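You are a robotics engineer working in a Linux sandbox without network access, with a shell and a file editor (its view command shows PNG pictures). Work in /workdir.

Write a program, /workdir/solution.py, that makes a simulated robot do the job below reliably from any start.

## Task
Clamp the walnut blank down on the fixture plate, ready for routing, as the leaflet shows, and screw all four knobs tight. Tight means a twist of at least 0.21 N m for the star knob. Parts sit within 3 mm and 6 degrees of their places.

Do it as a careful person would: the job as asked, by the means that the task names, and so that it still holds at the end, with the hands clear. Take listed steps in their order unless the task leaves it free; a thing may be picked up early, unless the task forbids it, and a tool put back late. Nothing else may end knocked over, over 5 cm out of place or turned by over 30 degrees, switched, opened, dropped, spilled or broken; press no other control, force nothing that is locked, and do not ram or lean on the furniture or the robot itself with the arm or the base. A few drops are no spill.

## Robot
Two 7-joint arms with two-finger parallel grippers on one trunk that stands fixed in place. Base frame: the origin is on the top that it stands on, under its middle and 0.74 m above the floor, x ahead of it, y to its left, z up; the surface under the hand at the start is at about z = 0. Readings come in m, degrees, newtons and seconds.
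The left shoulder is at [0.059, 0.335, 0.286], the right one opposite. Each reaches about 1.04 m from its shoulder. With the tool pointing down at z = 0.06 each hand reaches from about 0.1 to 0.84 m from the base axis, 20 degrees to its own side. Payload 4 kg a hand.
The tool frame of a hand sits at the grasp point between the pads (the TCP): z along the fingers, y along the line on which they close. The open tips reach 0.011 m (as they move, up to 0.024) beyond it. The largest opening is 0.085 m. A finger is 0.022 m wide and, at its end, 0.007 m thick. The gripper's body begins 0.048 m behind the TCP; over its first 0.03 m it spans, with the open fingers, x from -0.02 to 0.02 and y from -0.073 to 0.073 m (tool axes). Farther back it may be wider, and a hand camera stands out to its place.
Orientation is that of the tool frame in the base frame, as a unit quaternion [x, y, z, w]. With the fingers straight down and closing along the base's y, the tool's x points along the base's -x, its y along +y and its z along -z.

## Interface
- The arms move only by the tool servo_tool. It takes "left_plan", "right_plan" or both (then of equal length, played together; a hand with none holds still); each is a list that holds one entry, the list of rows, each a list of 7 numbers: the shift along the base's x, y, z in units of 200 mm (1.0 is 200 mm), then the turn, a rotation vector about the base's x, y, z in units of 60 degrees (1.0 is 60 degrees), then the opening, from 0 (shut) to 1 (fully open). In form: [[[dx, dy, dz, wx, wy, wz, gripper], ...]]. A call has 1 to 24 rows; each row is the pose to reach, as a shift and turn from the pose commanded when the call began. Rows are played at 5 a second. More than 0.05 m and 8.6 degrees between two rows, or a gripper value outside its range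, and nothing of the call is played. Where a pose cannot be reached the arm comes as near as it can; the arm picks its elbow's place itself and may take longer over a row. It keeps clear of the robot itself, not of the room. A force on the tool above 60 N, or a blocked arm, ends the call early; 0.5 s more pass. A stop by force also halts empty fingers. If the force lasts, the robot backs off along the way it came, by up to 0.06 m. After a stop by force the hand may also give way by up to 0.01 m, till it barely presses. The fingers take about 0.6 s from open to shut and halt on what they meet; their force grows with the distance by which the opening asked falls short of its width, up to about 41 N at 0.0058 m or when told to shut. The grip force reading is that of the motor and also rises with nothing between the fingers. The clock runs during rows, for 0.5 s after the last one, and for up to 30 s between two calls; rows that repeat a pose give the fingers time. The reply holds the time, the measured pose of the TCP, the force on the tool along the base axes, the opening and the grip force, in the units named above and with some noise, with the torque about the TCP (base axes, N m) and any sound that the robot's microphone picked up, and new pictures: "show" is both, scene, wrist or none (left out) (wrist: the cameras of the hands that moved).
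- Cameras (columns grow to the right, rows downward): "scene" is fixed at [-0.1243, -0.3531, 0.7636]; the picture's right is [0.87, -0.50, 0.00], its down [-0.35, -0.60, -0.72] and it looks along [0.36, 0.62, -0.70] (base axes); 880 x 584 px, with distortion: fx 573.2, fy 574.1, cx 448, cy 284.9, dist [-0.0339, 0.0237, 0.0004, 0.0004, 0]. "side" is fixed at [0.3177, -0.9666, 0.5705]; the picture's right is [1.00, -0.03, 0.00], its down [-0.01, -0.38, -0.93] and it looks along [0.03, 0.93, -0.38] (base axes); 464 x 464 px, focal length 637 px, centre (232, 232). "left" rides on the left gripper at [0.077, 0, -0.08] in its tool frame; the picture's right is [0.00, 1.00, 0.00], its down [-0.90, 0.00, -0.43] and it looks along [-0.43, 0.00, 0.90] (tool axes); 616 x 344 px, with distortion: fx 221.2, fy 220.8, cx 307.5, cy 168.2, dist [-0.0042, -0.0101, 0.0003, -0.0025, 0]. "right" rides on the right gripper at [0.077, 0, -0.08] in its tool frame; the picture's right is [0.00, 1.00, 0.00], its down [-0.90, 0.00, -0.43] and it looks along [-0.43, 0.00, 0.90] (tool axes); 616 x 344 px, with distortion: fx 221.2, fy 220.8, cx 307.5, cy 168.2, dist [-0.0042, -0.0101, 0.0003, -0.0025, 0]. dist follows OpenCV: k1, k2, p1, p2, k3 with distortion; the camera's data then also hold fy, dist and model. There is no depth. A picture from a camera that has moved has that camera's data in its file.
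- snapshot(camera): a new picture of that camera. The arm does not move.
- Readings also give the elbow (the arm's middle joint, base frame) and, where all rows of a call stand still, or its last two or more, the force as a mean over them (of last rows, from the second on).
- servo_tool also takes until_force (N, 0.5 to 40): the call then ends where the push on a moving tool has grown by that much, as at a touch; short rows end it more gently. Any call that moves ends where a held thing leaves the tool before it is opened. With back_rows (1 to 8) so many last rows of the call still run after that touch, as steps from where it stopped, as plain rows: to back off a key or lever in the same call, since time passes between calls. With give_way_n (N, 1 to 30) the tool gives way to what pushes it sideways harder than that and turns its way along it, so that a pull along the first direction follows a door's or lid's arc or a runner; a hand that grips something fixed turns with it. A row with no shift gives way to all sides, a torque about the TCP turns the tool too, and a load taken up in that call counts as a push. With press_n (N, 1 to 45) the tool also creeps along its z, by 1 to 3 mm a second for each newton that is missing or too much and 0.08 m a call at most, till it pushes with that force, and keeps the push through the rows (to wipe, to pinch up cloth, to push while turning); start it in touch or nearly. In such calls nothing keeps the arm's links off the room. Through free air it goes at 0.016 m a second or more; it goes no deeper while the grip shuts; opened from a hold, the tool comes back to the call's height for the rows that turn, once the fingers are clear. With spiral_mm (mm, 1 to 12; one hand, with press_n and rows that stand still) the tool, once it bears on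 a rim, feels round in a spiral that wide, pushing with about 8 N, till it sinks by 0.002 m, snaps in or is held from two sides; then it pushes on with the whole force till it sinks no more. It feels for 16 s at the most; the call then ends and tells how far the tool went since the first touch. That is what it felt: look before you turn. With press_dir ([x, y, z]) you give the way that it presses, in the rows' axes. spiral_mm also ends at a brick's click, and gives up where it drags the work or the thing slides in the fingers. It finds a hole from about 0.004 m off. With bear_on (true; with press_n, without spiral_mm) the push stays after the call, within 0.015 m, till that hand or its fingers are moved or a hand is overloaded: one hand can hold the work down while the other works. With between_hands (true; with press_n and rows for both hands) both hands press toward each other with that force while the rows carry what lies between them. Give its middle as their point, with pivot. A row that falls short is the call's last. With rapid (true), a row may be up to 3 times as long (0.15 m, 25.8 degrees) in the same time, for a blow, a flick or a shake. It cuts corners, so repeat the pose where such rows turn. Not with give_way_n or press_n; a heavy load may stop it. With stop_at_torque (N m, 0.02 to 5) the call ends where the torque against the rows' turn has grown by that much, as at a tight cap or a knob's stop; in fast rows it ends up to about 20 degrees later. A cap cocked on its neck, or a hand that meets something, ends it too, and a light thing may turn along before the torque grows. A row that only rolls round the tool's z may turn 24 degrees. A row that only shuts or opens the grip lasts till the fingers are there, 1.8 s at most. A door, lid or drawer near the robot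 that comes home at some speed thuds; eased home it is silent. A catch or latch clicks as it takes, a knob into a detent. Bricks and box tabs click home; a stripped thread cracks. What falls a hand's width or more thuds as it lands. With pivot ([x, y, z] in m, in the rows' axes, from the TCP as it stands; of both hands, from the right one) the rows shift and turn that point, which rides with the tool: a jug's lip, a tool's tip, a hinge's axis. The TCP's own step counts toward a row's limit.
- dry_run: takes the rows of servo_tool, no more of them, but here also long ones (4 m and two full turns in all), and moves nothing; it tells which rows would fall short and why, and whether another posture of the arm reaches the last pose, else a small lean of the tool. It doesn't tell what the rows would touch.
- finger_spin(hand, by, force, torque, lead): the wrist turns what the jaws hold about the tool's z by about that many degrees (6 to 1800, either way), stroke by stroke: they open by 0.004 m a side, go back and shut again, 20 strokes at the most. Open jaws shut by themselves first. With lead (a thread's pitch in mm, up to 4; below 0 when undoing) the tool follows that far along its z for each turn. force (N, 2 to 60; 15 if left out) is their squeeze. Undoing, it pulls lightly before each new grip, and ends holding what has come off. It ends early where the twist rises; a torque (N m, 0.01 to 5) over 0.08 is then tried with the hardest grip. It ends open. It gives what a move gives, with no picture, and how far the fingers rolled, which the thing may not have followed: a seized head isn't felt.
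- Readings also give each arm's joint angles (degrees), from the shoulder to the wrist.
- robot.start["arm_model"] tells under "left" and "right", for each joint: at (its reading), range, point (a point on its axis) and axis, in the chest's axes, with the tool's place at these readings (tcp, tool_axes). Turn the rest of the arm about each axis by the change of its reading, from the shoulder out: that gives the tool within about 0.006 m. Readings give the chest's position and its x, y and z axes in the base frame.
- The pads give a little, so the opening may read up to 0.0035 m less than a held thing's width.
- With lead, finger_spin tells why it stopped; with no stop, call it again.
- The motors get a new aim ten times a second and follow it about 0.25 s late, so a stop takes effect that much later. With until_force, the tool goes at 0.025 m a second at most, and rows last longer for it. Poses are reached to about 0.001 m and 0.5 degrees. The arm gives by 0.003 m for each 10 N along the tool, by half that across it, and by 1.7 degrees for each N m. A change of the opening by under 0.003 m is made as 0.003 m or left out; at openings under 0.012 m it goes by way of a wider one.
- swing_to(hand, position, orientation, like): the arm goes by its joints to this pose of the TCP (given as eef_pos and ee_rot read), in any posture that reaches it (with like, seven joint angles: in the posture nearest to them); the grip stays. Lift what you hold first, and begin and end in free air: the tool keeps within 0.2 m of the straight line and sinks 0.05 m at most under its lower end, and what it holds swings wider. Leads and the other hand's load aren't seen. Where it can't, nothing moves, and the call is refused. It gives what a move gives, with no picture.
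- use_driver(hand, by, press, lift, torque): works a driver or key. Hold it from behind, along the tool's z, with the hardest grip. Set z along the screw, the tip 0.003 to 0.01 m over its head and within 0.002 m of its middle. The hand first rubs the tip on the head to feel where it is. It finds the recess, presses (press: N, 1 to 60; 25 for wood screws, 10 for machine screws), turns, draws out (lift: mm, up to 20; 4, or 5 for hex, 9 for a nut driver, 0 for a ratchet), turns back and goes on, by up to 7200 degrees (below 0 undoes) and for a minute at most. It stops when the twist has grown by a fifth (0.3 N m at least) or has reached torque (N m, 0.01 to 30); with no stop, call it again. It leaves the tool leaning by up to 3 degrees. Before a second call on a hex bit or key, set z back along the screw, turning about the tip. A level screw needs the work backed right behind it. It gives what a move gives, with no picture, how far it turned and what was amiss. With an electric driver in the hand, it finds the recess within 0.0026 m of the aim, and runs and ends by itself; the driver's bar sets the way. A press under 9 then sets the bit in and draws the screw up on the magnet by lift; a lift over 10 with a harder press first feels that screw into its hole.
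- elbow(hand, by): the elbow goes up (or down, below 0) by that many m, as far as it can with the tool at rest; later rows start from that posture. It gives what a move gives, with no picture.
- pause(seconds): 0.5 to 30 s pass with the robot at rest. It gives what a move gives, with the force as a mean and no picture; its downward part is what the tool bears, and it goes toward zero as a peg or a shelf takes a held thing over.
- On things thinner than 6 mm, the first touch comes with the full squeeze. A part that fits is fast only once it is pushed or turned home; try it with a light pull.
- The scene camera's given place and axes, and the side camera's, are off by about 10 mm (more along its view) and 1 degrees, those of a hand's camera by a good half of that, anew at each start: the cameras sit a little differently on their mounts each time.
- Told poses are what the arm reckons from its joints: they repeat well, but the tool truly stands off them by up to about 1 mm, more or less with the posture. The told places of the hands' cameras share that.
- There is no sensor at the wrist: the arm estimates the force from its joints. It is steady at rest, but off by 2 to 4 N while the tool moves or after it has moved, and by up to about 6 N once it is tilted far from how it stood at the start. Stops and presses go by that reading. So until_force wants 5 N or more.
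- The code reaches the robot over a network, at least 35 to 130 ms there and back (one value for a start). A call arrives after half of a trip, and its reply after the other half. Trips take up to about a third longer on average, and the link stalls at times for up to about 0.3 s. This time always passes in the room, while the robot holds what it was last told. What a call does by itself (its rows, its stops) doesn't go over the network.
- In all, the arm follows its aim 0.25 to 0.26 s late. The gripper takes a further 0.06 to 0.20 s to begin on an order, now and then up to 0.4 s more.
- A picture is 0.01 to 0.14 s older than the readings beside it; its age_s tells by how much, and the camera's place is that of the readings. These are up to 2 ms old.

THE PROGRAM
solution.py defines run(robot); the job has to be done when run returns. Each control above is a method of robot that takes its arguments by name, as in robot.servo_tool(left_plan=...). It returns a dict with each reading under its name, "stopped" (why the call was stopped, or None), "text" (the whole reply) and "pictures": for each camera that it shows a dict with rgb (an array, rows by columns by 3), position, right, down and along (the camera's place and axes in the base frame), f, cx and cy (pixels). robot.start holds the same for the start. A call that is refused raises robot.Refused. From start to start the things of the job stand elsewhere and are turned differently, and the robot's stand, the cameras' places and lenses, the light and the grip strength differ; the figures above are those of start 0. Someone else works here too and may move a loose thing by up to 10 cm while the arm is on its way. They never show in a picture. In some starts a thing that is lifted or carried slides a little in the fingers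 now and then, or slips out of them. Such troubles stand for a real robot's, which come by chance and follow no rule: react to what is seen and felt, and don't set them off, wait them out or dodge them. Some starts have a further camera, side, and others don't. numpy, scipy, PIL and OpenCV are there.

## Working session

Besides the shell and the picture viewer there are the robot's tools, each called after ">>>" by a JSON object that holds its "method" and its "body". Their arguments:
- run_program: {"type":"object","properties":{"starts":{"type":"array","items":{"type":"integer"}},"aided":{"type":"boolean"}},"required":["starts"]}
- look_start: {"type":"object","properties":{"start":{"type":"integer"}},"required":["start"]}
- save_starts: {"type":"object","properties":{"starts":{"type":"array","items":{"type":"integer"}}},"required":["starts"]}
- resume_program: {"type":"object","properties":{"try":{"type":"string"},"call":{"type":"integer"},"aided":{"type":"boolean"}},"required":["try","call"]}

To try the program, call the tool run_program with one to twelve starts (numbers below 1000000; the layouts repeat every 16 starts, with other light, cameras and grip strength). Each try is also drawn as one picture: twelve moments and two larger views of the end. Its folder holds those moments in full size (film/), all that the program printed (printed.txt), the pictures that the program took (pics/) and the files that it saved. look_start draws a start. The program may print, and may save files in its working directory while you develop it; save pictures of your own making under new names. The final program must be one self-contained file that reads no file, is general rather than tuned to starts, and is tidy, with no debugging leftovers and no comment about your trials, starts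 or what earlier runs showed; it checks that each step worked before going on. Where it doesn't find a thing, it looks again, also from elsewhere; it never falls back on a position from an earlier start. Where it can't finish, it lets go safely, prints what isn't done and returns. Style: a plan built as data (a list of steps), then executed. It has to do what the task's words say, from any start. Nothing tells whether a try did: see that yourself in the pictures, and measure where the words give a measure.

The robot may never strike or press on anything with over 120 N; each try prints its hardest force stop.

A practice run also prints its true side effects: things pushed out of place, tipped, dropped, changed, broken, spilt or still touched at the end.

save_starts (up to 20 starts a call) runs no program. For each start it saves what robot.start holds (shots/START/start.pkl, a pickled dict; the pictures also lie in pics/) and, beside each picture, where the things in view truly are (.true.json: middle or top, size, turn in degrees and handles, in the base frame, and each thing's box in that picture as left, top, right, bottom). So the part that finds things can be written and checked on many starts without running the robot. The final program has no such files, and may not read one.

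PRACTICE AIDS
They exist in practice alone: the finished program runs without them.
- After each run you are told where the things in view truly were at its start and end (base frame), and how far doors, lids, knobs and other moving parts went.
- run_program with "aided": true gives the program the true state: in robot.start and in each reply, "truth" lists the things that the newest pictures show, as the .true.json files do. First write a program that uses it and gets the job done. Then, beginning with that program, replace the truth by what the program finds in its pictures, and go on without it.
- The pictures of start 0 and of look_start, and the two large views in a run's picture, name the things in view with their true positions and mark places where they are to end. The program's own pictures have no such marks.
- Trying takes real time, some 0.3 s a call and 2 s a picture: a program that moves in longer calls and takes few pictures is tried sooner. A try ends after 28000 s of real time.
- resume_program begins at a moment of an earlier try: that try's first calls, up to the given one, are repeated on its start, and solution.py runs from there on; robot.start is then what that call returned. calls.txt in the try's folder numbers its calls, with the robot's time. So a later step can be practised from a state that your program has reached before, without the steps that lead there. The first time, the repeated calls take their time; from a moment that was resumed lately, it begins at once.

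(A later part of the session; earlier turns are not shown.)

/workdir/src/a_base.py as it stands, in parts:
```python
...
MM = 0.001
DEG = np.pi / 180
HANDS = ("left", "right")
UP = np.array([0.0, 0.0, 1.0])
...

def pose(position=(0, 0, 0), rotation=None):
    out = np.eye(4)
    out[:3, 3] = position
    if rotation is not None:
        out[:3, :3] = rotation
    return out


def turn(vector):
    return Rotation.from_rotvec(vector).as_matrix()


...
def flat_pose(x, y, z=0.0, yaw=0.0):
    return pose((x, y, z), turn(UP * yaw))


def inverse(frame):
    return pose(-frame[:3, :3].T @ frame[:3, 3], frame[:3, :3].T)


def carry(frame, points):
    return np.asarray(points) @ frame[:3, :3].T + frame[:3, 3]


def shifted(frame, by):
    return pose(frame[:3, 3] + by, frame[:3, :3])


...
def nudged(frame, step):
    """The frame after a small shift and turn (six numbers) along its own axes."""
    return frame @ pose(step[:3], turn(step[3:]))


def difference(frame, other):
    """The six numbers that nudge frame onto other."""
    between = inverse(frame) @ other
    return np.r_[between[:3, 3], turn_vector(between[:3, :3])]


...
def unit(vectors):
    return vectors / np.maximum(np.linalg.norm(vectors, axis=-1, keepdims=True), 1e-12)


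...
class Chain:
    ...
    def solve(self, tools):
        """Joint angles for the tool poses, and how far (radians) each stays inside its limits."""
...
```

View /workdir/v/a.png

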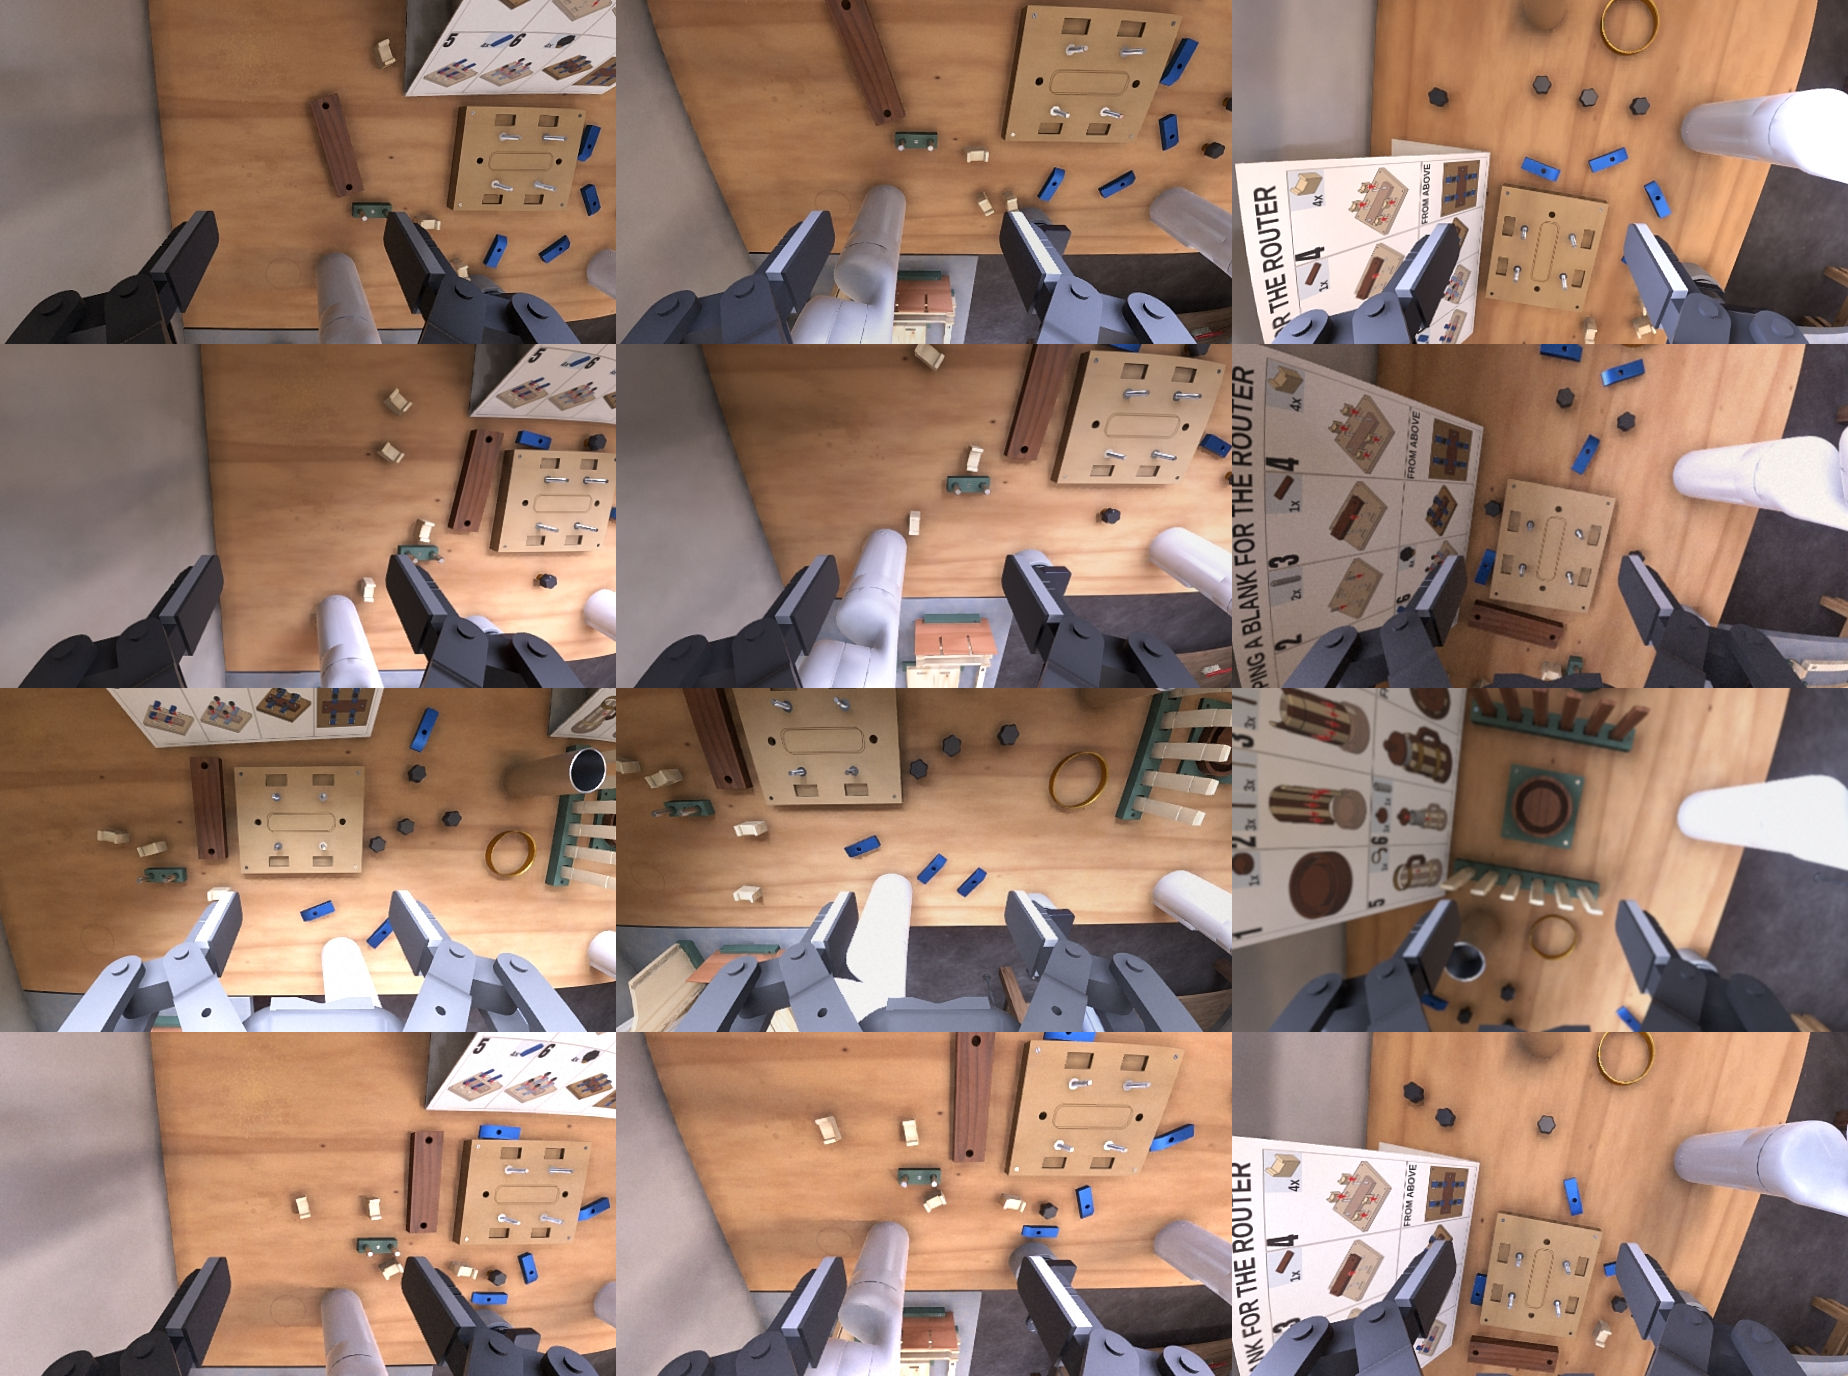

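```bash
cd /workdir; cat > src/b_shapes.py <<'E'


# ---------------------------------------------------------------- shapes

class Solid:
    """A convex body: the points p with planes @ (p, 1) <= 0."""

    def __init__(self, corners, planes=None):
        self.corners = np.asarray(corners, float).reshape(-1, 3)
        if planes is None:
            planes = np.unique(ConvexHull(self.corners).equations.round(6), axis=0)
        self.planes = planes

    def at(self, frame):
        return Solid(carry(frame, self.corners), self.planes @ inverse(frame))

    def distance(self, points):
        """A lower bound of the distance, below zero inside."""
        return (points @ self.planes[:, :3].T + self.planes[:, 3]).max(-1)

    def crossing(self, starts, steps, grow=0.0):
        """Where the lines start + t * step enter and leave, as values of t."""
        outside = starts @ self.planes[:, :3].T + self.planes[:, 3] - grow
        rate = steps @ self.planes[:, :3].T
        rate = np.where(np.abs(rate) < 1e-9, 1e-9, rate)
        t = -outside / rate
        return np.where(rate < 0, t, -np.inf).max(-1), np.where(rate > 0, t, np.inf).min(-1)

    def hides(self, eye, points, grow=0.0):
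        enter, leave = self.crossing(eye, points - eye, grow)
        return (enter < leave) & (enter < 1) & (leave > 0)


class Shape:
    """Points along a thing's edges, with the faces that meet there, and its convex bodies."""

    def __init__(self, slack=0.4 * MM):
        self.rows, self.solids, self.slack = [], [], slack

    def edge(self, a, b, face, other, spacing, dark_inside=False):
        count = max(1, round(np.linalg.norm(b - a) / spacing))
        weight = np.linalg.norm(b - a) / count
        for t in (np.arange(count) + 0.5) / count:
            self.rows.append(np.r_[a + t * (b - a), unit(b - a), face, other, dark_inside, weight])

    def loft(self, rings, spacing=2.5 * MM, solid=True):
        """A body through the rings, each of them anticlockwise seen from the next."""
        rings = np.asarray(rings, float)
        ahead = np.roll(rings, -1, 1)
        axis = unit(np.cross(rings[0], ahead[0]).sum(0))
        faces = unit(np.cross(ahead[1:] - rings[:-1], rings[1:] - ahead[:-1]))
        bands = np.concatenate([np.broadcast_to(-axis, rings[:1].shape), faces,
                                np.broadcast_to(axis, rings[:1].shape)])
        for i, k in itertools.product(range(len(rings)), range(rings.shape[1])):
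            self.edge(rings[i, k], ahead[i, k], bands[i, k], bands[i + 1, k], spacing)
            if i:
                self.edge(rings[i - 1, k], rings[i, k], faces[i - 1, k - 1], faces[i - 1, k], spacing)
        if solid:
            self.solids.append(Solid(rings))
        return self

    def opening(self, ring, spacing=2.5 * MM):
        """The rim of a dark hollow, anticlockwise seen from outside."""
        ahead = np.roll(ring, -1, 0)
        face = unit(np.cross(ring, ahead).sum(0))
        for a, b in zip(ring, ahead):
            self.edge(a, b, face, face, spacing, True)
        return self

    def finish(self):
        rows = np.array(self.rows)
        self.points, self.tangents = rows[:, 0:3], rows[:, 3:6]
        self.faces, self.others = rows[:, 6:9], rows[:, 9:12]
        self.hollow, self.lengths = rows[:, 12] > 0, rows[:, 13]
        self.crease = np.sum(self.faces * self.others, 1) < 0.6
        self.corners = np.vstack([solid.corners for solid in self.solids])
        self.middle = (self.corners.min(0) + self.corners.max(0)) / 2
        self.radius = np.linalg.norm(self.corners - self.middle, axis=1).max()
        return self

    def at(self, frame):
        return [solid.at(frame) for solid in self.solids]

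    def outline(self, eye):
        """The edge points seen from eye (in the shape's frame), and which of them lie on its contour."""
        sight = eye - self.points
        front, other = np.sum(self.faces * sight, 1) > 0, np.sum(self.others * sight, 1) > 0
        contour = front != other
        chosen = np.flatnonzero(contour | (front & other & (self.crease | self.hollow)))
        for solid in self.solids:
            chosen = chosen[~solid.hides(eye, self.points[chosen], -self.slack)]
        return chosen, contour[chosen]


def circle(radius, z, x=0.0, y=0.0, count=24, lobe=0.0):
    """A ring given in millimetres; lobe is the height of its six waves."""
    angles = np.arange(count) * 2 * np.pi / count
    radii = radius + lobe * np.cos(6 * angles)
    return np.c_[x + radii * np.cos(angles), y + radii * np.sin(angles), np.full(count, z)] * MM


def oblong(half_x, half_y, z, x=0.0, y=0.0):
    return np.array([[x + i * half_x, y + j * half_y, z] for i, j in ((1, 1), (-1, 1), (-1, -1), (1, -1))]) * MM


def slab(half_x, half_y, low, high, x=0.0, y=0.0):
    return [oblong(half_x, half_y, z, x, y) for z in (low, high)]


def extruded(profile, half_width):
    """Two rings from an anticlockwise (x, z) profile in millimetres, drawn along y."""
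    return [np.array([[x, y, z] for x, z in profile]) * MM for y in (half_width, -half_width)]


# Sizes in millimetres, in the plate's frame: x runs along the straps, y along the blank.
PLATE_TOP, PIN_DEPTH, POCKET_DEPTH, STUD_TOP, BLANK_HEIGHT, STRAP_HEIGHT = 24, 18, 7, 62, 19, 12
PIN_Y, STUD_X, STUD_Y, POCKET_X = 84, 48, 45, 80
HOLDER_PINS, HOLDER_FLOOR = 26, 4
CORNERS = ((1, 1), (-1, -1), (1, -1), (-1, 1))


def plate_shape():
    shape = Shape().loft(slab(104.7, 124.8, 0, PLATE_TOP), 7 * MM)
    for i, j in CORNERS:
        shape.opening(oblong(10.6, 20.6, PLATE_TOP, i * POCKET_X, j * STUD_Y), 3.5 * MM)
        shape.solids.append(Solid([circle(4.3, z, i * STUD_X, j * STUD_Y, 10) for z in (PLATE_TOP, STUD_TOP)]))
    for j in (1, -1):
        shape.opening(circle(6.2, PLATE_TOP, 0, j * PIN_Y, 16))
    return shape.finish()


def blank_shape():
    shape = Shape().loft(slab(100, 28, 0, BLANK_HEIGHT), 4 * MM)
    for x in (PIN_Y, -PIN_Y):
        shape.opening(circle(6.5, BLANK_HEIGHT, x, 0, 16)).opening(circle(6.5, 0, x, 0, 16)[::-1])
    return shape.finish()


def block_shape():
    half = [(18.5, 0), (20, 1.5), (20, 33), (14.5, 33), (12.8, 31), (12.8, 26)]
    shape = Shape().loft(extruded(half + [(-x, z) for x, z in half[::-1]], 10), 2 * MM, solid=False)
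    shape.solids = [Solid(slab(20, 10, 0, 26)), Solid(slab(3.3, 10, 20, 33, 16.7)), Solid(slab(3.3, 10, 20, 33, -16.7))]
    shape.slack = 1.2 * MM
    return shape.finish()


def strap_shape():
    """The origin is under the hole, and the nose points along x."""
    shape = Shape().loft(extruded([(-44, 0), (31, 0), (31, 4), (17, STRAP_HEIGHT), (-44, STRAP_HEIGHT)], 12))
    return shape.opening(circle(4.7, STRAP_HEIGHT, count=14)).opening(circle(4.7, 0, count=14)[::-1]).finish()


def knob_shape():
    head = [circle(radius, z, count=48, lobe=lobe)
            for radius, z, lobe in ((11, 9, 0), (15.6, 14, 1.4), (15.6, 24.5, 1.4), (14.4, 27, 1.3))]
    shape = Shape(1.3 * MM).loft(head, solid=False).loft([circle(9, 0), circle(9, 9)])
    shape.solids.append(Solid([ring[np.arange(48) % 8 != 4][::1] for ring in head]))
    return shape.finish()


def pin_shape():
    return Shape().loft([circle(r, z) for r, z in ((5, 0), (6, 1.5), (6, 48.5), (5, 50))], 2 * MM).finish()


def holder_shape():
    return Shape().loft(slab(40, 14, 0, 20)).finish()


def leaflet_shape():
    """The origin is in the middle of the lower edge, and the sheet leans back along x."""
    return Shape().loft(extruded([(0, 0), (4, 0), (140, 265), (136, 265)], 210), 8 * MM).finish()


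SHAPES = {"plate": plate_shape(), "blank": blank_shape(), "block": block_shape(), "strap": strap_shape(),
          "knob": knob_shape(), "pin": pin_shape(), "holder": holder_shape(), "leaflet": leaflet_shape()}


# ---------------------------------------------------------------- the robot's own shape

OPEN = 0.085


def tip_reach(gap):
    """How far the fingertips stand beyond the tool's origin: they advance as they close."""
    return np.sqrt(0.0571 ** 2 - (gap / 2 - 0.005) ** 2) - 0.0325


def hand_solids(gap):
    """The fingers, their links, the palm, the wrist and the cameras in the tool's frame."""
    half, tip = gap / 2 / MM, tip_reach(gap) / MM
    crank = 63 + 0.14 * half
    outlines = [(11, [(half, tip), (half + 7, tip), (half + 13, tip - 22), (half + 13, tip - 38), (half, tip - 38)]),
                (13.5, [(half + 2, tip - 38), (half + 14, tip - 34), (half + 31, tip - 47), (half + 31, tip - 57),
                        (half + 2, tip - 52)]),
                (19.5, [(half + 2, tip - 44), (half + 12, tip - 42), (20, -82), (6, -76)]),
                (13.5, [(half + 19, tip - 53), (half + 31, tip - 48), (crank + 4, -76), (crank, -95), (30, -95)])]
    solids = [Solid(np.array([[x, side * y, z] for x in (width, -width) for y, z in outline]) * MM)
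              for side in (1, -1) for width, outline in outlines]
    solids.append(Solid([oblong(20, 30, -64), oblong(31, 38, -84), circle(40, -110, count=12)[:4],
                         ] + [circle(40, z, count=12)[k:k + 4] for z in (-110, -150) for k in (0, 4, 8)]))
    return solids
E
cat > src/c_vision.py <<'E'


# ---------------------------------------------------------------- pictures

class View:
    """One picture of a hand camera. mounts maps each hand to its camera's correction."""

    def __init__(self, picture, hand, tool, gap, mounts):
        self.hand, self.tool, self.gap, self.mounts = hand, tool, gap, mounts
        self.rgb = np.ascontiguousarray(picture["rgb"][..., :3])
        self.image = cv2.GaussianBlur(self.rgb.astype(np.float32), (0, 0), 0.7)
        axes = np.array([picture["right"], picture["down"], picture["along"]]).T
        self.told = pose(picture["position"], Rotation.from_matrix(axes).as_matrix())
        self.focal = np.array([picture["f"], picture.get("fy", picture["f"])])
        self.centre = np.array([picture["cx"], picture["cy"]])
        self.lens = np.array(picture.get("dist", np.zeros(5)), float)
        self.size = np.array(self.rgb.shape[1::-1])
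        self.fingers = [solid.at(tool) for solid in hand_solids(gap)]

    @property
    def camera(self):
        return nudged(self.told, self.mounts[self.hand])

    def project(self, points):
        """Pixel positions of the points, and whether each lies within the picture."""
        local = carry(inverse(self.camera), points)
        depth = np.maximum(local[..., 2], 1e-3)
        x, y = np.clip(local[..., 0] / depth, -1.8, 1.8), np.clip(local[..., 1] / depth, -1.1, 1.1)
        k1, k2, p1, p2, k3 = self.lens
        r2 = x * x + y * y
        radial = 1 + r2 * (k1 + r2 * (k2 + r2 * k3))
        pixels = np.stack([x * radial + 2 * p1 * x * y + p2 * (r2 + 2 * x * x),
                           y * radial + p1 * (r2 + 2 * y * y) + 2 * p2 * x * y], -1) * self.focal + self.centre
        return pixels, (local[..., 2] > 0.02) & np.all((pixels > 3) & (pixels < self.size - 4), -1)

    def on_level(self, pixels, height):
        """The points at that height which the pixels show."""
        matrix = np.array([[self.focal[0], 0, self.centre[0]], [0, self.focal[1], self.centre[1]], [0, 0, 1]])
        flat = cv2.undistortPoints(np.asarray(pixels, float).reshape(-1, 1, 2), matrix, self.lens)[:, 0]
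        camera = self.camera
        rays = np.c_[flat, np.ones(len(flat))] @ camera[:3, :3].T
        return camera[:3, 3] + rays * ((height - camera[2, 3]) / np.minimum(rays[:, 2], -0.05))[:, None]

    def sees(self, points, blockers=()):
        """Which points lie in the picture and are hidden neither by the fingers nor by the blockers."""
        seen, eye = self.project(points)[1], self.camera[:3, 3]
        for solid in self.fingers:
            seen &= ~solid.hides(eye, points, 0.8 * MM)
        for solid in blockers:
            seen &= ~solid.hides(eye, points, 0.0)
        return seen

    def covered(self, solids, grow=0):
        """A mask of the pixels that the solids cover."""
        mask, camera = np.zeros(self.rgb.shape[:2], np.uint8), inverse(self.camera)
        for solid in solids:
            corners = solid.corners[carry(camera, solid.corners)[:, 2] > 0.005]
            if len(corners) >= 3:
                pairs = corners[np.linspace(0, len(corners) - 1, min(len(corners), 16)).astype(int)]
                points = np.vstack([corners, ((pairs[:, None] + pairs) / 2).reshape(-1, 3)])
                cv2.fillConvexPoly(mask, cv2.convexHull(self.project(points)[0].round().astype(np.int32)), 1)
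        return cv2.dilate(mask, np.ones((2 * grow + 1,) * 2, np.uint8)) > 0


def sample(image, pixels, how=cv2.INTER_LINEAR):
    """The image's values at a 2-D grid of pixel positions."""
    pixels = pixels.astype(np.float32)
    return cv2.remap(image, pixels[..., 0], pixels[..., 1], how, borderMode=cv2.BORDER_REPLICATE)


def edge_normals(view, points, tangents):
    """Pixel positions of edge points, and unit normals to the left of the edge seen from outside."""
    pixels = view.project(points)[0]
    along = (view.project(points + 1e-4 * tangents)[0] - pixels) / 1e-4
    return pixels, unit(np.c_[along[:, 1], -along[:, 0]]), np.linalg.norm(along, axis=1)


def find_edges(view, pixels, normals, hollow, reach):
    """The offset along each normal of the best edge within reach pixels, and that edge's contrast."""
    steps = np.arange(-reach - 1.5, reach + 1.51, 0.5)
    line = pixels[:, None] + steps[:, None] * normals[:, None]
    sideways = np.c_[-normals[:, 1], normals[:, 0]][:, None]
    profile = sum(sample(view.image, line + k * sideways, cv2.INTER_CUBIC) for k in (-0.8, 0, 0.8)) / 3
    slope = profile[:, 2:] - profile[:, :-2]
    strength = np.where(hollow[:, None], -slope.sum(2) / np.sqrt(3), np.linalg.norm(slope, axis=2))
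    before, here, after = strength[:, :-2], strength[:, 1:-1], strength[:, 2:]
    peaks = np.where((here >= before) & (here >= after), np.maximum(here, 0), 0)
    best = np.argmax(np.sqrt(peaks) * np.exp(-0.5 * (steps[2:-2] / reach) ** 2), 1)[:, None]
    before, here, after, peak = (np.take_along_axis(a, best, 1)[:, 0] for a in (before, here, after, peaks))
    return steps[2:-2][best[:, 0]] + 0.25 * (before - after) / np.minimum(before - 2 * here + after, -1e-6), peak


@dataclass
class Fit:
    pose: np.ndarray
    support: float      # share of the visible edges that the picture bears out
    visible: float      # share of the edges that are in sight
    information: np.ndarray


def fit(shape, start, views, spread, axes=None, blockers=(), reaches=(5, 3, 2, 1.5, 1.5)):
    """Move the shape until its edges lie on those of the pictures.

    spread holds the expected shifts and turns along the axes of the frame axes.
    """
    axes = pose(carry(start, shape.middle)) if axes is None else axes
    local, prior = inverse(axes) @ start, np.diag(1 / np.square(spread))
    step, normal, support, visible = np.zeros(6), prior, 0.0, 0.0
    for reach in reaches:
        now = nudged(axes, step) @ local
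        slopes, misses, weights, lengths, whole = [], [], [], [], 1e-9
        for view in views:
            camera = view.camera
            chosen, _ = shape.outline(carry(inverse(now), camera[:3, 3]))
            whole += shape.lengths[chosen].sum()
            chosen = chosen[view.sees(carry(now, shape.points[chosen]), blockers)]
            if not len(chosen):
                continue
            points = carry(now, shape.points[chosen])
            pixels, normals, scale = edge_normals(view, points, shape.tangents[chosen] @ now[:3, :3].T)
            offsets, contrast = find_edges(view, pixels, normals, shape.hollow[chosen], reach)
            seen = carry(inverse(camera), points)
            pull = normals * view.focal / seen[:, 2:]
            pull = np.c_[pull, -np.sum(pull * seen[:, :2], 1) / seen[:, 2]] @ camera[:3, :3].T @ axes[:3, :3]
            slopes.append(np.c_[pull, np.cross(carry(inverse(axes), points) - step[:3], pull)])
            misses.append(offsets)
            lengths.append(np.c_[shape.lengths[chosen], shape.lengths[chosen] * scale])
            weights.append(np.clip((contrast - 2.5) / 8, 0, 1))
        if not slopes:
            return Fit(now, 0.0, 0.0, prior)
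        slopes, misses, weights, lengths = map(np.concatenate, (slopes, misses, weights, lengths))
        share = np.minimum(lengths[:, 1] / 4, 1)
        change = np.zeros(6)
        for _ in range(4):
            trust = weights * share / (1 + ((misses - slopes @ change) / (0.3 * reach)) ** 2) ** 2 / 0.4 ** 2
            normal = slopes.T @ (trust[:, None] * slopes) + prior
            change = np.linalg.solve(normal, slopes.T @ (trust * misses) - prior @ step)
        step = step + change
        agree = np.clip(2 * weights, 0, 1) * np.exp(-0.5 * ((misses - slopes @ change) / 0.7) ** 2)
        support, visible = float(agree @ lengths[:, 1] / lengths[:, 1].sum()), lengths[:, 0].sum() / whole
    return Fit(nudged(axes, step) @ local, support, visible, normal)


def spread(x, y, z, about_x, about_y, about_z):
    """Expected shifts in millimetres and turns in degrees, as fit takes them."""
    return np.r_[np.array([x, y, z]) * MM, np.array([about_x, about_y, about_z]) * DEG]


LYING = spread(10, 10, 0.7, 0.2, 0.2, 20)


def calibrate(views, plate, blockers=()):
    """Find a hand camera's correction and the plate's pose from several views of the plate."""
    hand, mounts, shape = views[0].hand, views[0].mounts, SHAPES["plate"]
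    sightings = []
    for view in views:
        rough = search(shape, plate, view, 0.016, np.arange(-2, 3) * DEG)[1]
        seen = fit(shape, rough, [view], spread(8, 8, 5, 1, 1, 2), rough, blockers, (4, 3, 2, 1.5, 1.5))
        if seen.support > 0.45 and seen.visible > 0.45:
            lever = np.eye(6)
            lever[:3, 3:] = np.cross(np.eye(3), -carry(inverse(seen.pose), view.camera[:3, 3]))
            noise = lever @ np.diag(spread(0.15, 0.15, 0.15, 0.04, 0.04, 0.04) ** 2) @ lever.T
            weight = np.linalg.inv(np.linalg.cholesky(np.linalg.inv(seen.information) + noise))
            sightings.append((view.told, inverse(view.camera) @ seen.pose, weight))
    level = flat_pose(*plate[:2, 3], yaw=np.arctan2(plate[1, 0], plate[0, 0]))

    def misses(x):
        rows = [weight @ difference(nudged(level, x[6:]), nudged(told, x[:6]) @ seen) for told, seen, weight in sightings]
        return np.concatenate(rows + [x / np.r_[spread(5, 5, 5, 0.6, 0.6, 0.6), spread(30, 30, 0.5, 0.08, 0.08, 10)]])

    result = least_squares(misses, np.r_[mounts[hand], np.zeros(6)], x_scale=MM, loss="soft_l1", f_scale=2.0)
    mounts[hand] = result.x[:6]
    doubt = np.sqrt(np.diag(np.linalg.inv(result.jac.T @ result.jac)))[:3].max()
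    return nudged(level, result.x[6:]), doubt


def gradient(view):
    """The picture's gradient, at each pixel from the colour that changes most."""
    if not hasattr(view, "gradient"):
        gx, gy = (cv2.Sobel(view.image, cv2.CV_32F, *d, scale=1 / 8) for d in ((1, 0), (0, 1)))
        best = np.argmax(gx * gx + gy * gy, 2)[..., None]
        both = np.concatenate([np.take_along_axis(g, best, 2) for g in (gx, gy)], 2)
        view.gradient = both / np.sqrt(np.sum(both * both, 2, keepdims=True) + 4.0 ** 2)
    return view.gradient


def search(shape, start, view, within, yaws, colour=None):
    """The best match of the shape near start, shifted level by up to within and turned by one of yaws.

    colour is a map of how well each pixel suits the thing. Returns the score and the pose.
    """
    middle = carry(start, shape.middle)
    eye = view.camera[:3, 3]
    pitch = 1.2 * np.linalg.norm(eye - middle) / view.focal[0]
    span = np.arange(-(within // pitch), within // pitch + 1) * pitch
    shifts = np.array([[x, y, 0] for x in span for y in span])
    best = (-1.0, start)
    for yaw in yaws:
        now = pose(middle, turn(UP * yaw)) @ shifted(start, -middle)
        chosen, contour = shape.outline(carry(inverse(now), eye))
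        seen = view.sees(carry(now, shape.points[chosen]))
        if seen.sum() < max(6, 0.3 * len(seen)):
            continue
        chosen, contour = chosen[seen][::1 + seen.sum() // 120], contour[seen][::1 + seen.sum() // 120]
        points = carry(now, shape.points[chosen])
        _, normals, scale = edge_normals(view, points, shape.tangents[chosen] @ now[:3, :3].T)
        weights = scale * shape.lengths[chosen] * np.where(contour | shape.hollow[chosen], 1, 0.5)
        pixels = view.project(points + shifts[:, None])[0]
        across = np.sum(sample(gradient(view), pixels) * normals, 2)
        score = np.where(shape.hollow[chosen], -across * np.abs(across), across ** 2) @ weights / weights.sum()
        if colour is not None:
            inner = middle + 0.75 * (points - middle)
            score = 0.65 * score + 0.35 * sample(colour, view.project(inner + shifts[:, None])[0]).mean(1)
        k = np.argmax(score)
        if score[k] > best[0]:
            best = (float(score[k]), shifted(now, shifts[k]))
    return best
E
cat > dev.py <<'E'
import glob,pickle,time,json,sys
for f in sorted(glob.glob('/workdir/src/[a-y]_*.py')): exec(compile(open(f).read(),f,'exec'))
np.set_printoptions(precision=2,suppress=True,linewidth=160)
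def tool_of(e,h): return pose(e[h+'_eef_pos'],Rotation.from_quat(e[h+'_ee_rot']).as_matrix())
def load(path):
    log=pickle.load(open(path,'rb'));mounts={h:np.zeros(6) for h in HANDS};V=[]
    for e in log:
        for h in HANDS:
            if h in e['pictures']: V.append(View(e['pictures'][h],h,tool_of(e,h),e[h+'_finger_gap'],mounts))
    return V,mounts,log
def draw(view,items=(),solids=(),scale=2,gain=1.0,crop=None,size=None):
    im=np.clip(view.rgb[...,::-1]*gain,0,255).astype(np.uint8);o=np.zeros(2)
    if crop is not None:
        c,half=crop;c=np.clip(np.round(c).astype(int),half,view.size-half);o=c-half
        im=im[o[1]:o[1]+2*half,o[0]:o[0]+2*half]
        if size: scale=size/(2*half)
    im=cv2.resize(im,None,fx=scale,fy=scale,interpolation=cv2.INTER_CUBIC)
    f=lambda p:np.round(((p-o)+0.5)*scale-0.5).astype(int)
    for it in items:
        sh=SHAPES[it[0]] if isinstance(it[0],str) else it[0];P=it[1];col=it[2] if len(it)>2 else (0,255,0)
        ch,_=sh.outline(carry(inverse(P),view.camera[:3,3]));pts=carry(P,sh.points[ch]);pts=pts[view.sees(pts)]
        if len(pts):
            for p in f(view.project(pts)[0]): cv2.circle(im,tuple(map(int,p)),1 if scale>2.5 else 0,col,-1)
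    for s in solids:
        cs=s.corners[carry(inverse(view.camera),s.corners)[:,2]>0.005]
        if len(cs)>2: cv2.polylines(im,[cv2.convexHull(f(view.project(cs)[0]).astype(np.int32))],True,(0,255,255),1)
    return im
def grid(ims,cols,out='/workdir/v/a.png'):
    h=max(i.shape[0] for i in ims);w=max(i.shape[1] for i in ims);M=np.zeros((h*((len(ims)+cols-1)//cols),w*cols,3),np.uint8)
    for k,i in enumerate(ims): M[(k//cols)*h:(k//cols)*h+i.shape[0],(k%cols)*w:(k%cols)*w+i.shape[1]]=i if i.ndim==3 else i[...,None]
    cv2.imwrite(out,M)
def truth(s):
    T={}
    for f in glob.glob(f'/workdir/shots/{s%16}/pics/*.true.json'):
        for t in json.load(open(f))['things']: T[(t['name'],tuple(t['centre']))]=t
    out=[]
    for t in T.values():
        k={'strap clamp':'strap','star knob':'knob','heel block':'block','walnut blank':'blank','locating pin':'pin'}.get(t['name'])
        if not k: continue
        P=flat_pose(*t['centre'][:2],0.004 if k=='pin' else 0,(t['yaw']+{'strap':-90,'knob':90}.get(k,0))*DEG)
        if k=='strap': P=P@flat_pose(0.0065,0)
        out.append((k,P))
    return out
def yaw_of(P): return np.degrees(np.arctan2(P[1,0],P[0,0]))
E
cat > t1.py <<'E'
from dev import *
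V,m,log=load('runs/005_start0/log.pkl')
for h,idx in(('left',range(3,12)),('right',range(14,18))):
    t=time.time();P,d=calibrate([V[i] for i in idx],flat_pose(0.372,0.215));print(P[:3,3]*1000,yaw_of(P),m[h][:3]*1000,m[h][3:]/DEG,d*1000,time.time()-t)
T=truth(0);ims=[]
near=lambda k,x,y:min((P for kk,P in T if kk==k),key=lambda P:np.hypot(P[0,3]-x,P[1,3]-y))
for k,i,P in (('block',10,near('block',.327,.4)),('block',11,near('block',.327,.4)),('strap',14,near('strap',.4,.06)),('strap',15,near('strap',.4,.06)),('knob',16,near('knob',.35,-.05)),('knob',17,near('knob',.35,-.05)),('pin',11,near('pin',.26,.48)),('holder',12,flat_pose(.26,.51,0,np.pi/2))):
    F=fit(SHAPES[k],P,[V[i]],LYING);print(k,F.support,F.visible,difference(P,F.pose)*([1000]*3+[57.3]*3))
    ims.append(draw(V[i],[(k,F.pose)],gain=1.4,crop=(V[i].project(carry(P,SHAPES[k].middle))[0],{'strap':75,'holder':65,'pin':65}.get(k,48)),size=450))
grid(ims,4)
grid([draw(V[i],[('leaflet',flat_pose(0.5215,0.253))],V[i].fingers,1.5,1.6) for i in (1,8)],2,'v/b.png')
E
python3 t1.py
```

```text
[371.26 219.34  -0.33] -0.03448416355118625 [ 5.65 -3.26 -2.44] [-0.5   0.07  0.36] 0.3503885509270396 0.5700950622558594
[373.72 220.48   0.02] -0.5161116896447372 [-0.01 -1.38  1.68] [-0.51  0.04  0.03] 4.932558529063931 0.18142986297607422
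block 0.8524794940094523 0.9999999963859713 [ 0.89  0.04 -0.21 -0.   -0.08 -0.51]
block 0.7108033108677977 0.9999999965270803 [ 0.9  -0.79 -0.55 -0.05  0.01 -0.52]
strap 0.8366033901554673 0.9999999956809573 [-2.66  0.19 -1.06  0.03 -0.01 -0.6 ]
strap 0.8651279160826952 0.9999999968995399 [-2.43 -2.36 -0.8  -0.07 -0.08 -0.69]
knob 0.5182187919659341 0.9999999961708154 [-0.35  1.44  1.41  0.06  0.01  0.15]
knob 0.6307144777278479 0.9999999963472678 [-2.96  2.72 -1.09 -0.    0.02 -1.89]
pin 0.5823734418914678 0.9999999936356605 [ 1.07  1.22 -0.51  0.01 -0.02  4.2 ]
holder 0.6509062088056758 0.9999999970238095 [-0.19 -0.84 -1.95 -0.02 -0.01 -0.27]
```

View /workdir/v/a.png

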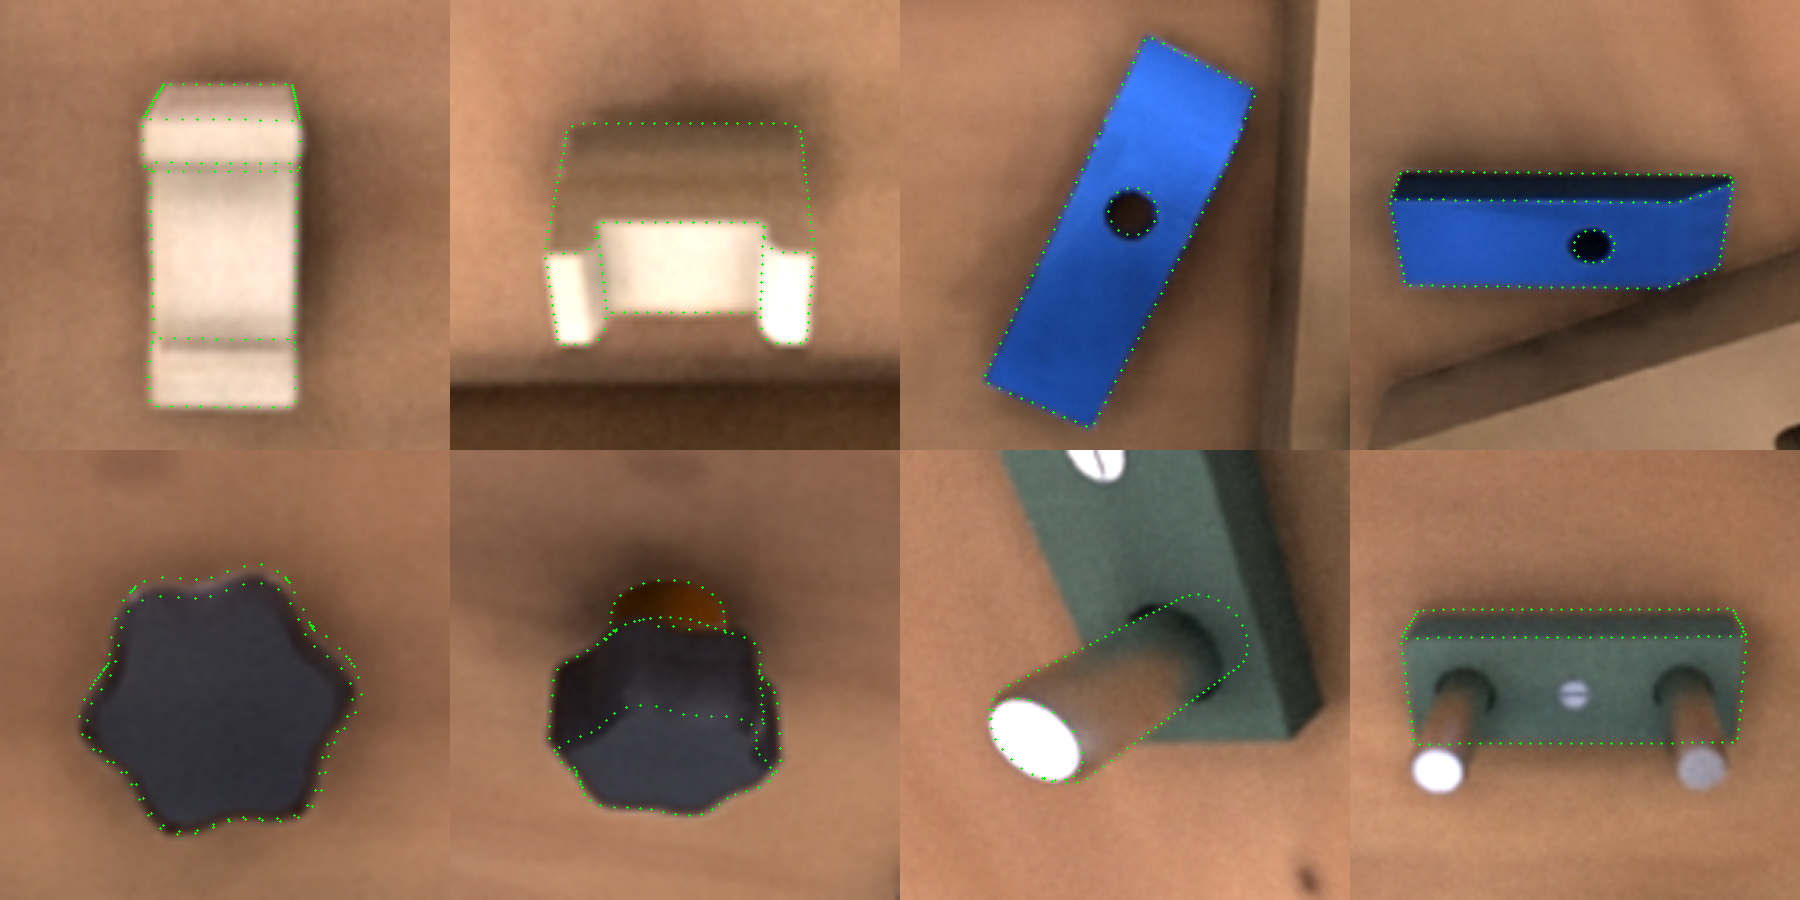

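View /workdir/v/b.png

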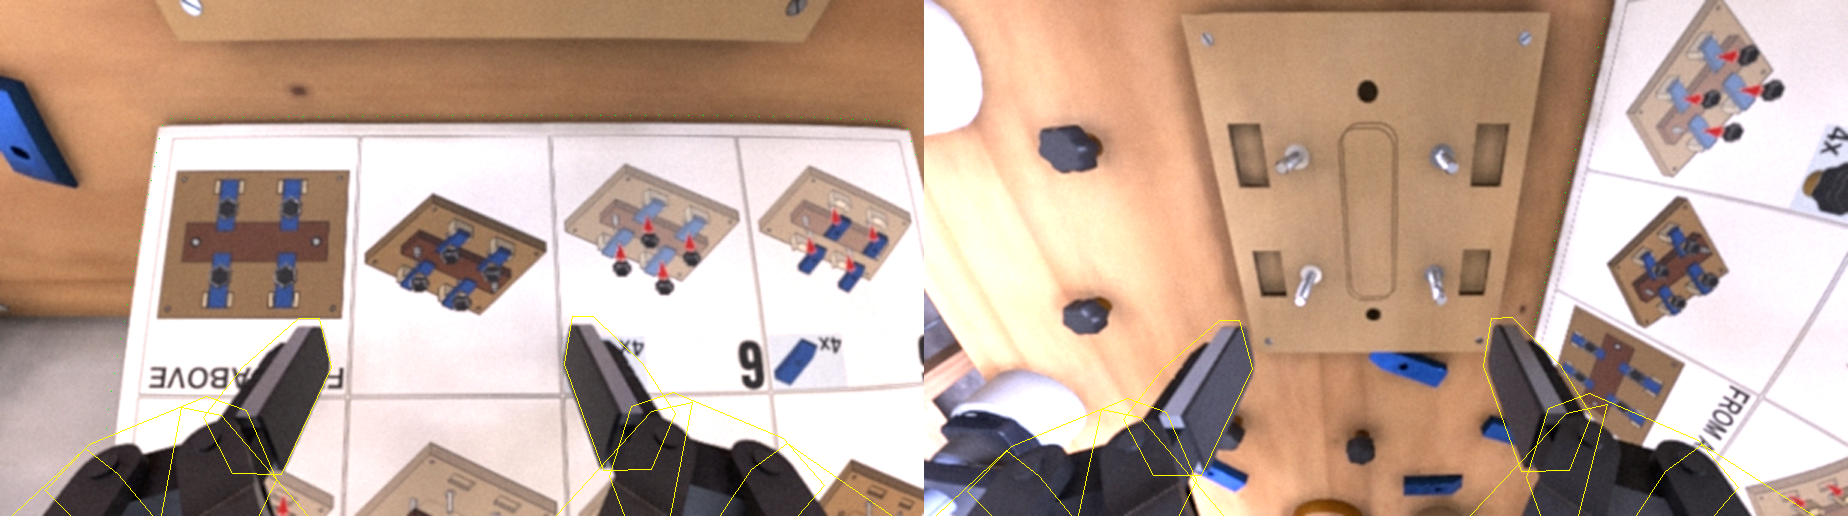

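```bash
cd /workdir; cat > t2.py <<'E'
from dev import *
from scipy.optimize import minimize
V,m,log=load('runs/005_start0/log.pkl')
P,d=calibrate([V[i] for i in range(3,12)],flat_pose(0.372,0.215))
m['right'][:]=pickle.load(open('x2.pkl','rb'))[3:9]
def opt(make,x0,steps,items,sp=spread(5,5,0.3,0.1,0.1,10),rounds=3):
    x=np.array(x0,float)
    def sc(x):
        s=make(*x);return np.mean([fit(s,P,vs,sp,reaches=(3,2,1.5)).support for P,vs in items])
    best=sc(x)
    for r in range(rounds):
        for k in range(len(x)):
            for d in (1,-1):
                while True:
                    y=x.copy();y[k]+=d*steps[k]/(1.5**r);s=sc(y)
                    if s>best+1e-4:x,best=y,s
                    else:break
    print(x,best)
def knob(r,lobe,z1,z2,rt,rb,zb,rh):
    head = [circle(radius, z, count=48, lobe=l) for radius, z, l in ((rh, zb, 0), (r, z1, lobe), (r, z2, lobe), (rt, 27, lobe*.95))]
    shape = Shape(1.3 * MM).loft(head, solid=False).loft([circle(rb, 0), circle(rb, zb)]);shape.solids.append(Solid(head));return shape.finish()
T=truth(0);near=lambda k,x,y:min((P for kk,P in T if kk==k),key=lambda P:np.hypot(P[0,3]-x,P[1,3]-y))
K=near('knob',.35,-.05)
opt(knob,[15.4,1.4,14,24,14,9,9,11],[.3,.3,1.5,1,.4,.5,1.5,1.5],[(K,[V[14],V[16],V[17]])])
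opt(lambda a,b,h:Shape().loft(slab(a,b,0,h)).finish(),[40,14,19],[.5,.5,1],[(flat_pose(.26,.51,0,np.pi/2),[V[10],V[12],V[13]])])
opt(lambda d,h,w:Shape().loft(extruded([(0,0),(3,0),(d+3,h),(d,h)],w),8*MM).finish(),[136,265,210],[6,3,1],[(flat_pose(.524,.253),[V[i] for i in (0,1,2,3,5,8,11)])])
print(fit(SHAPES['leaflet'],flat_pose(.524,.253),[V[i] for i in (0,1,2,3,5,8,11)],LYING).pose[:3,3]*1000)
for sx in (47,47.5,48,48.5,49):
  for top in (61,62,63):
    s=Shape()
    for i,j in CORNERS: s.loft([circle(r,z,i*sx,j*45) for r,z in((4,30),(4,top-1),(3,top))],solid=False)
    s.solids=[Solid(slab(1,1,0,1))];s.finish()
    print(sx,top,round(fit(s,P,[V[i] for i in range(3,12)],spread(.05,.05,.05,.01,.01,.01),reaches=(1.5,1.5)).support,3),end=' | ')
  print()
E
python3 t2.py
cat > t3.py <<'E'
from dev import *
def solids_robot(st):
    out=[]
    for h in HANDS:
        T=tool_of(st,h);g=st[h+'_finger_gap']
        S=hand_solids(g)+[Solid(slab(12,20,-95,-65,84)),Solid(slab(15,18,-135,-105,-60)),Solid(slab(25,45,-190,-155,62))]
        out+=[s.at(T) for s in S]
    out+=[Solid([circle(50,0),circle(50,45)]),Solid(slab(95,25,95,110,-10)),Solid([circle(16,110),circle(16,700,-150)])]
    for y in (330,-330): out.append(Solid([circle(47,0,60,y),circle(47,160,60,y)]))
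    return out
ims=[]
for s,c in((4,'scene'),(3,'scene'),(10,'scene'),(9,'scene')):
    st=pickle.load(open(f'shots/{s}/start.pkl','rb'));v=View(st['pictures'][c],'x',pose((0,0,5)),0.08,{'x':np.zeros(6)})
    ims.append(draw(v,[],solids_robot(st),1,1.3))
grid(ims,2)
E
python3 t3.py
```

```text
[15.4  1.2 13.  24.  12.8  9.  12.  13.5] 0.8450904842235913
[39.83 14.06 16.89] 0.7416718703673876
[144.   263.67 212.  ] 0.7977950831054954
[524.53 252.18   2.48]
47 61 0.423 | 47 62 0.433 | 47 63 0.411 | 
47.5 61 0.541 | 47.5 62 0.533 | 47.5 63 0.49 | 
48 61 0.613 | 48 62 0.59 | 48 63 0.536 | 
48.5 61 0.577 | 48.5 62 0.552 | 48.5 63 0.502 | 
49 61 0.452 | 49 62 0.435 | 49 63 0.403 | 
```

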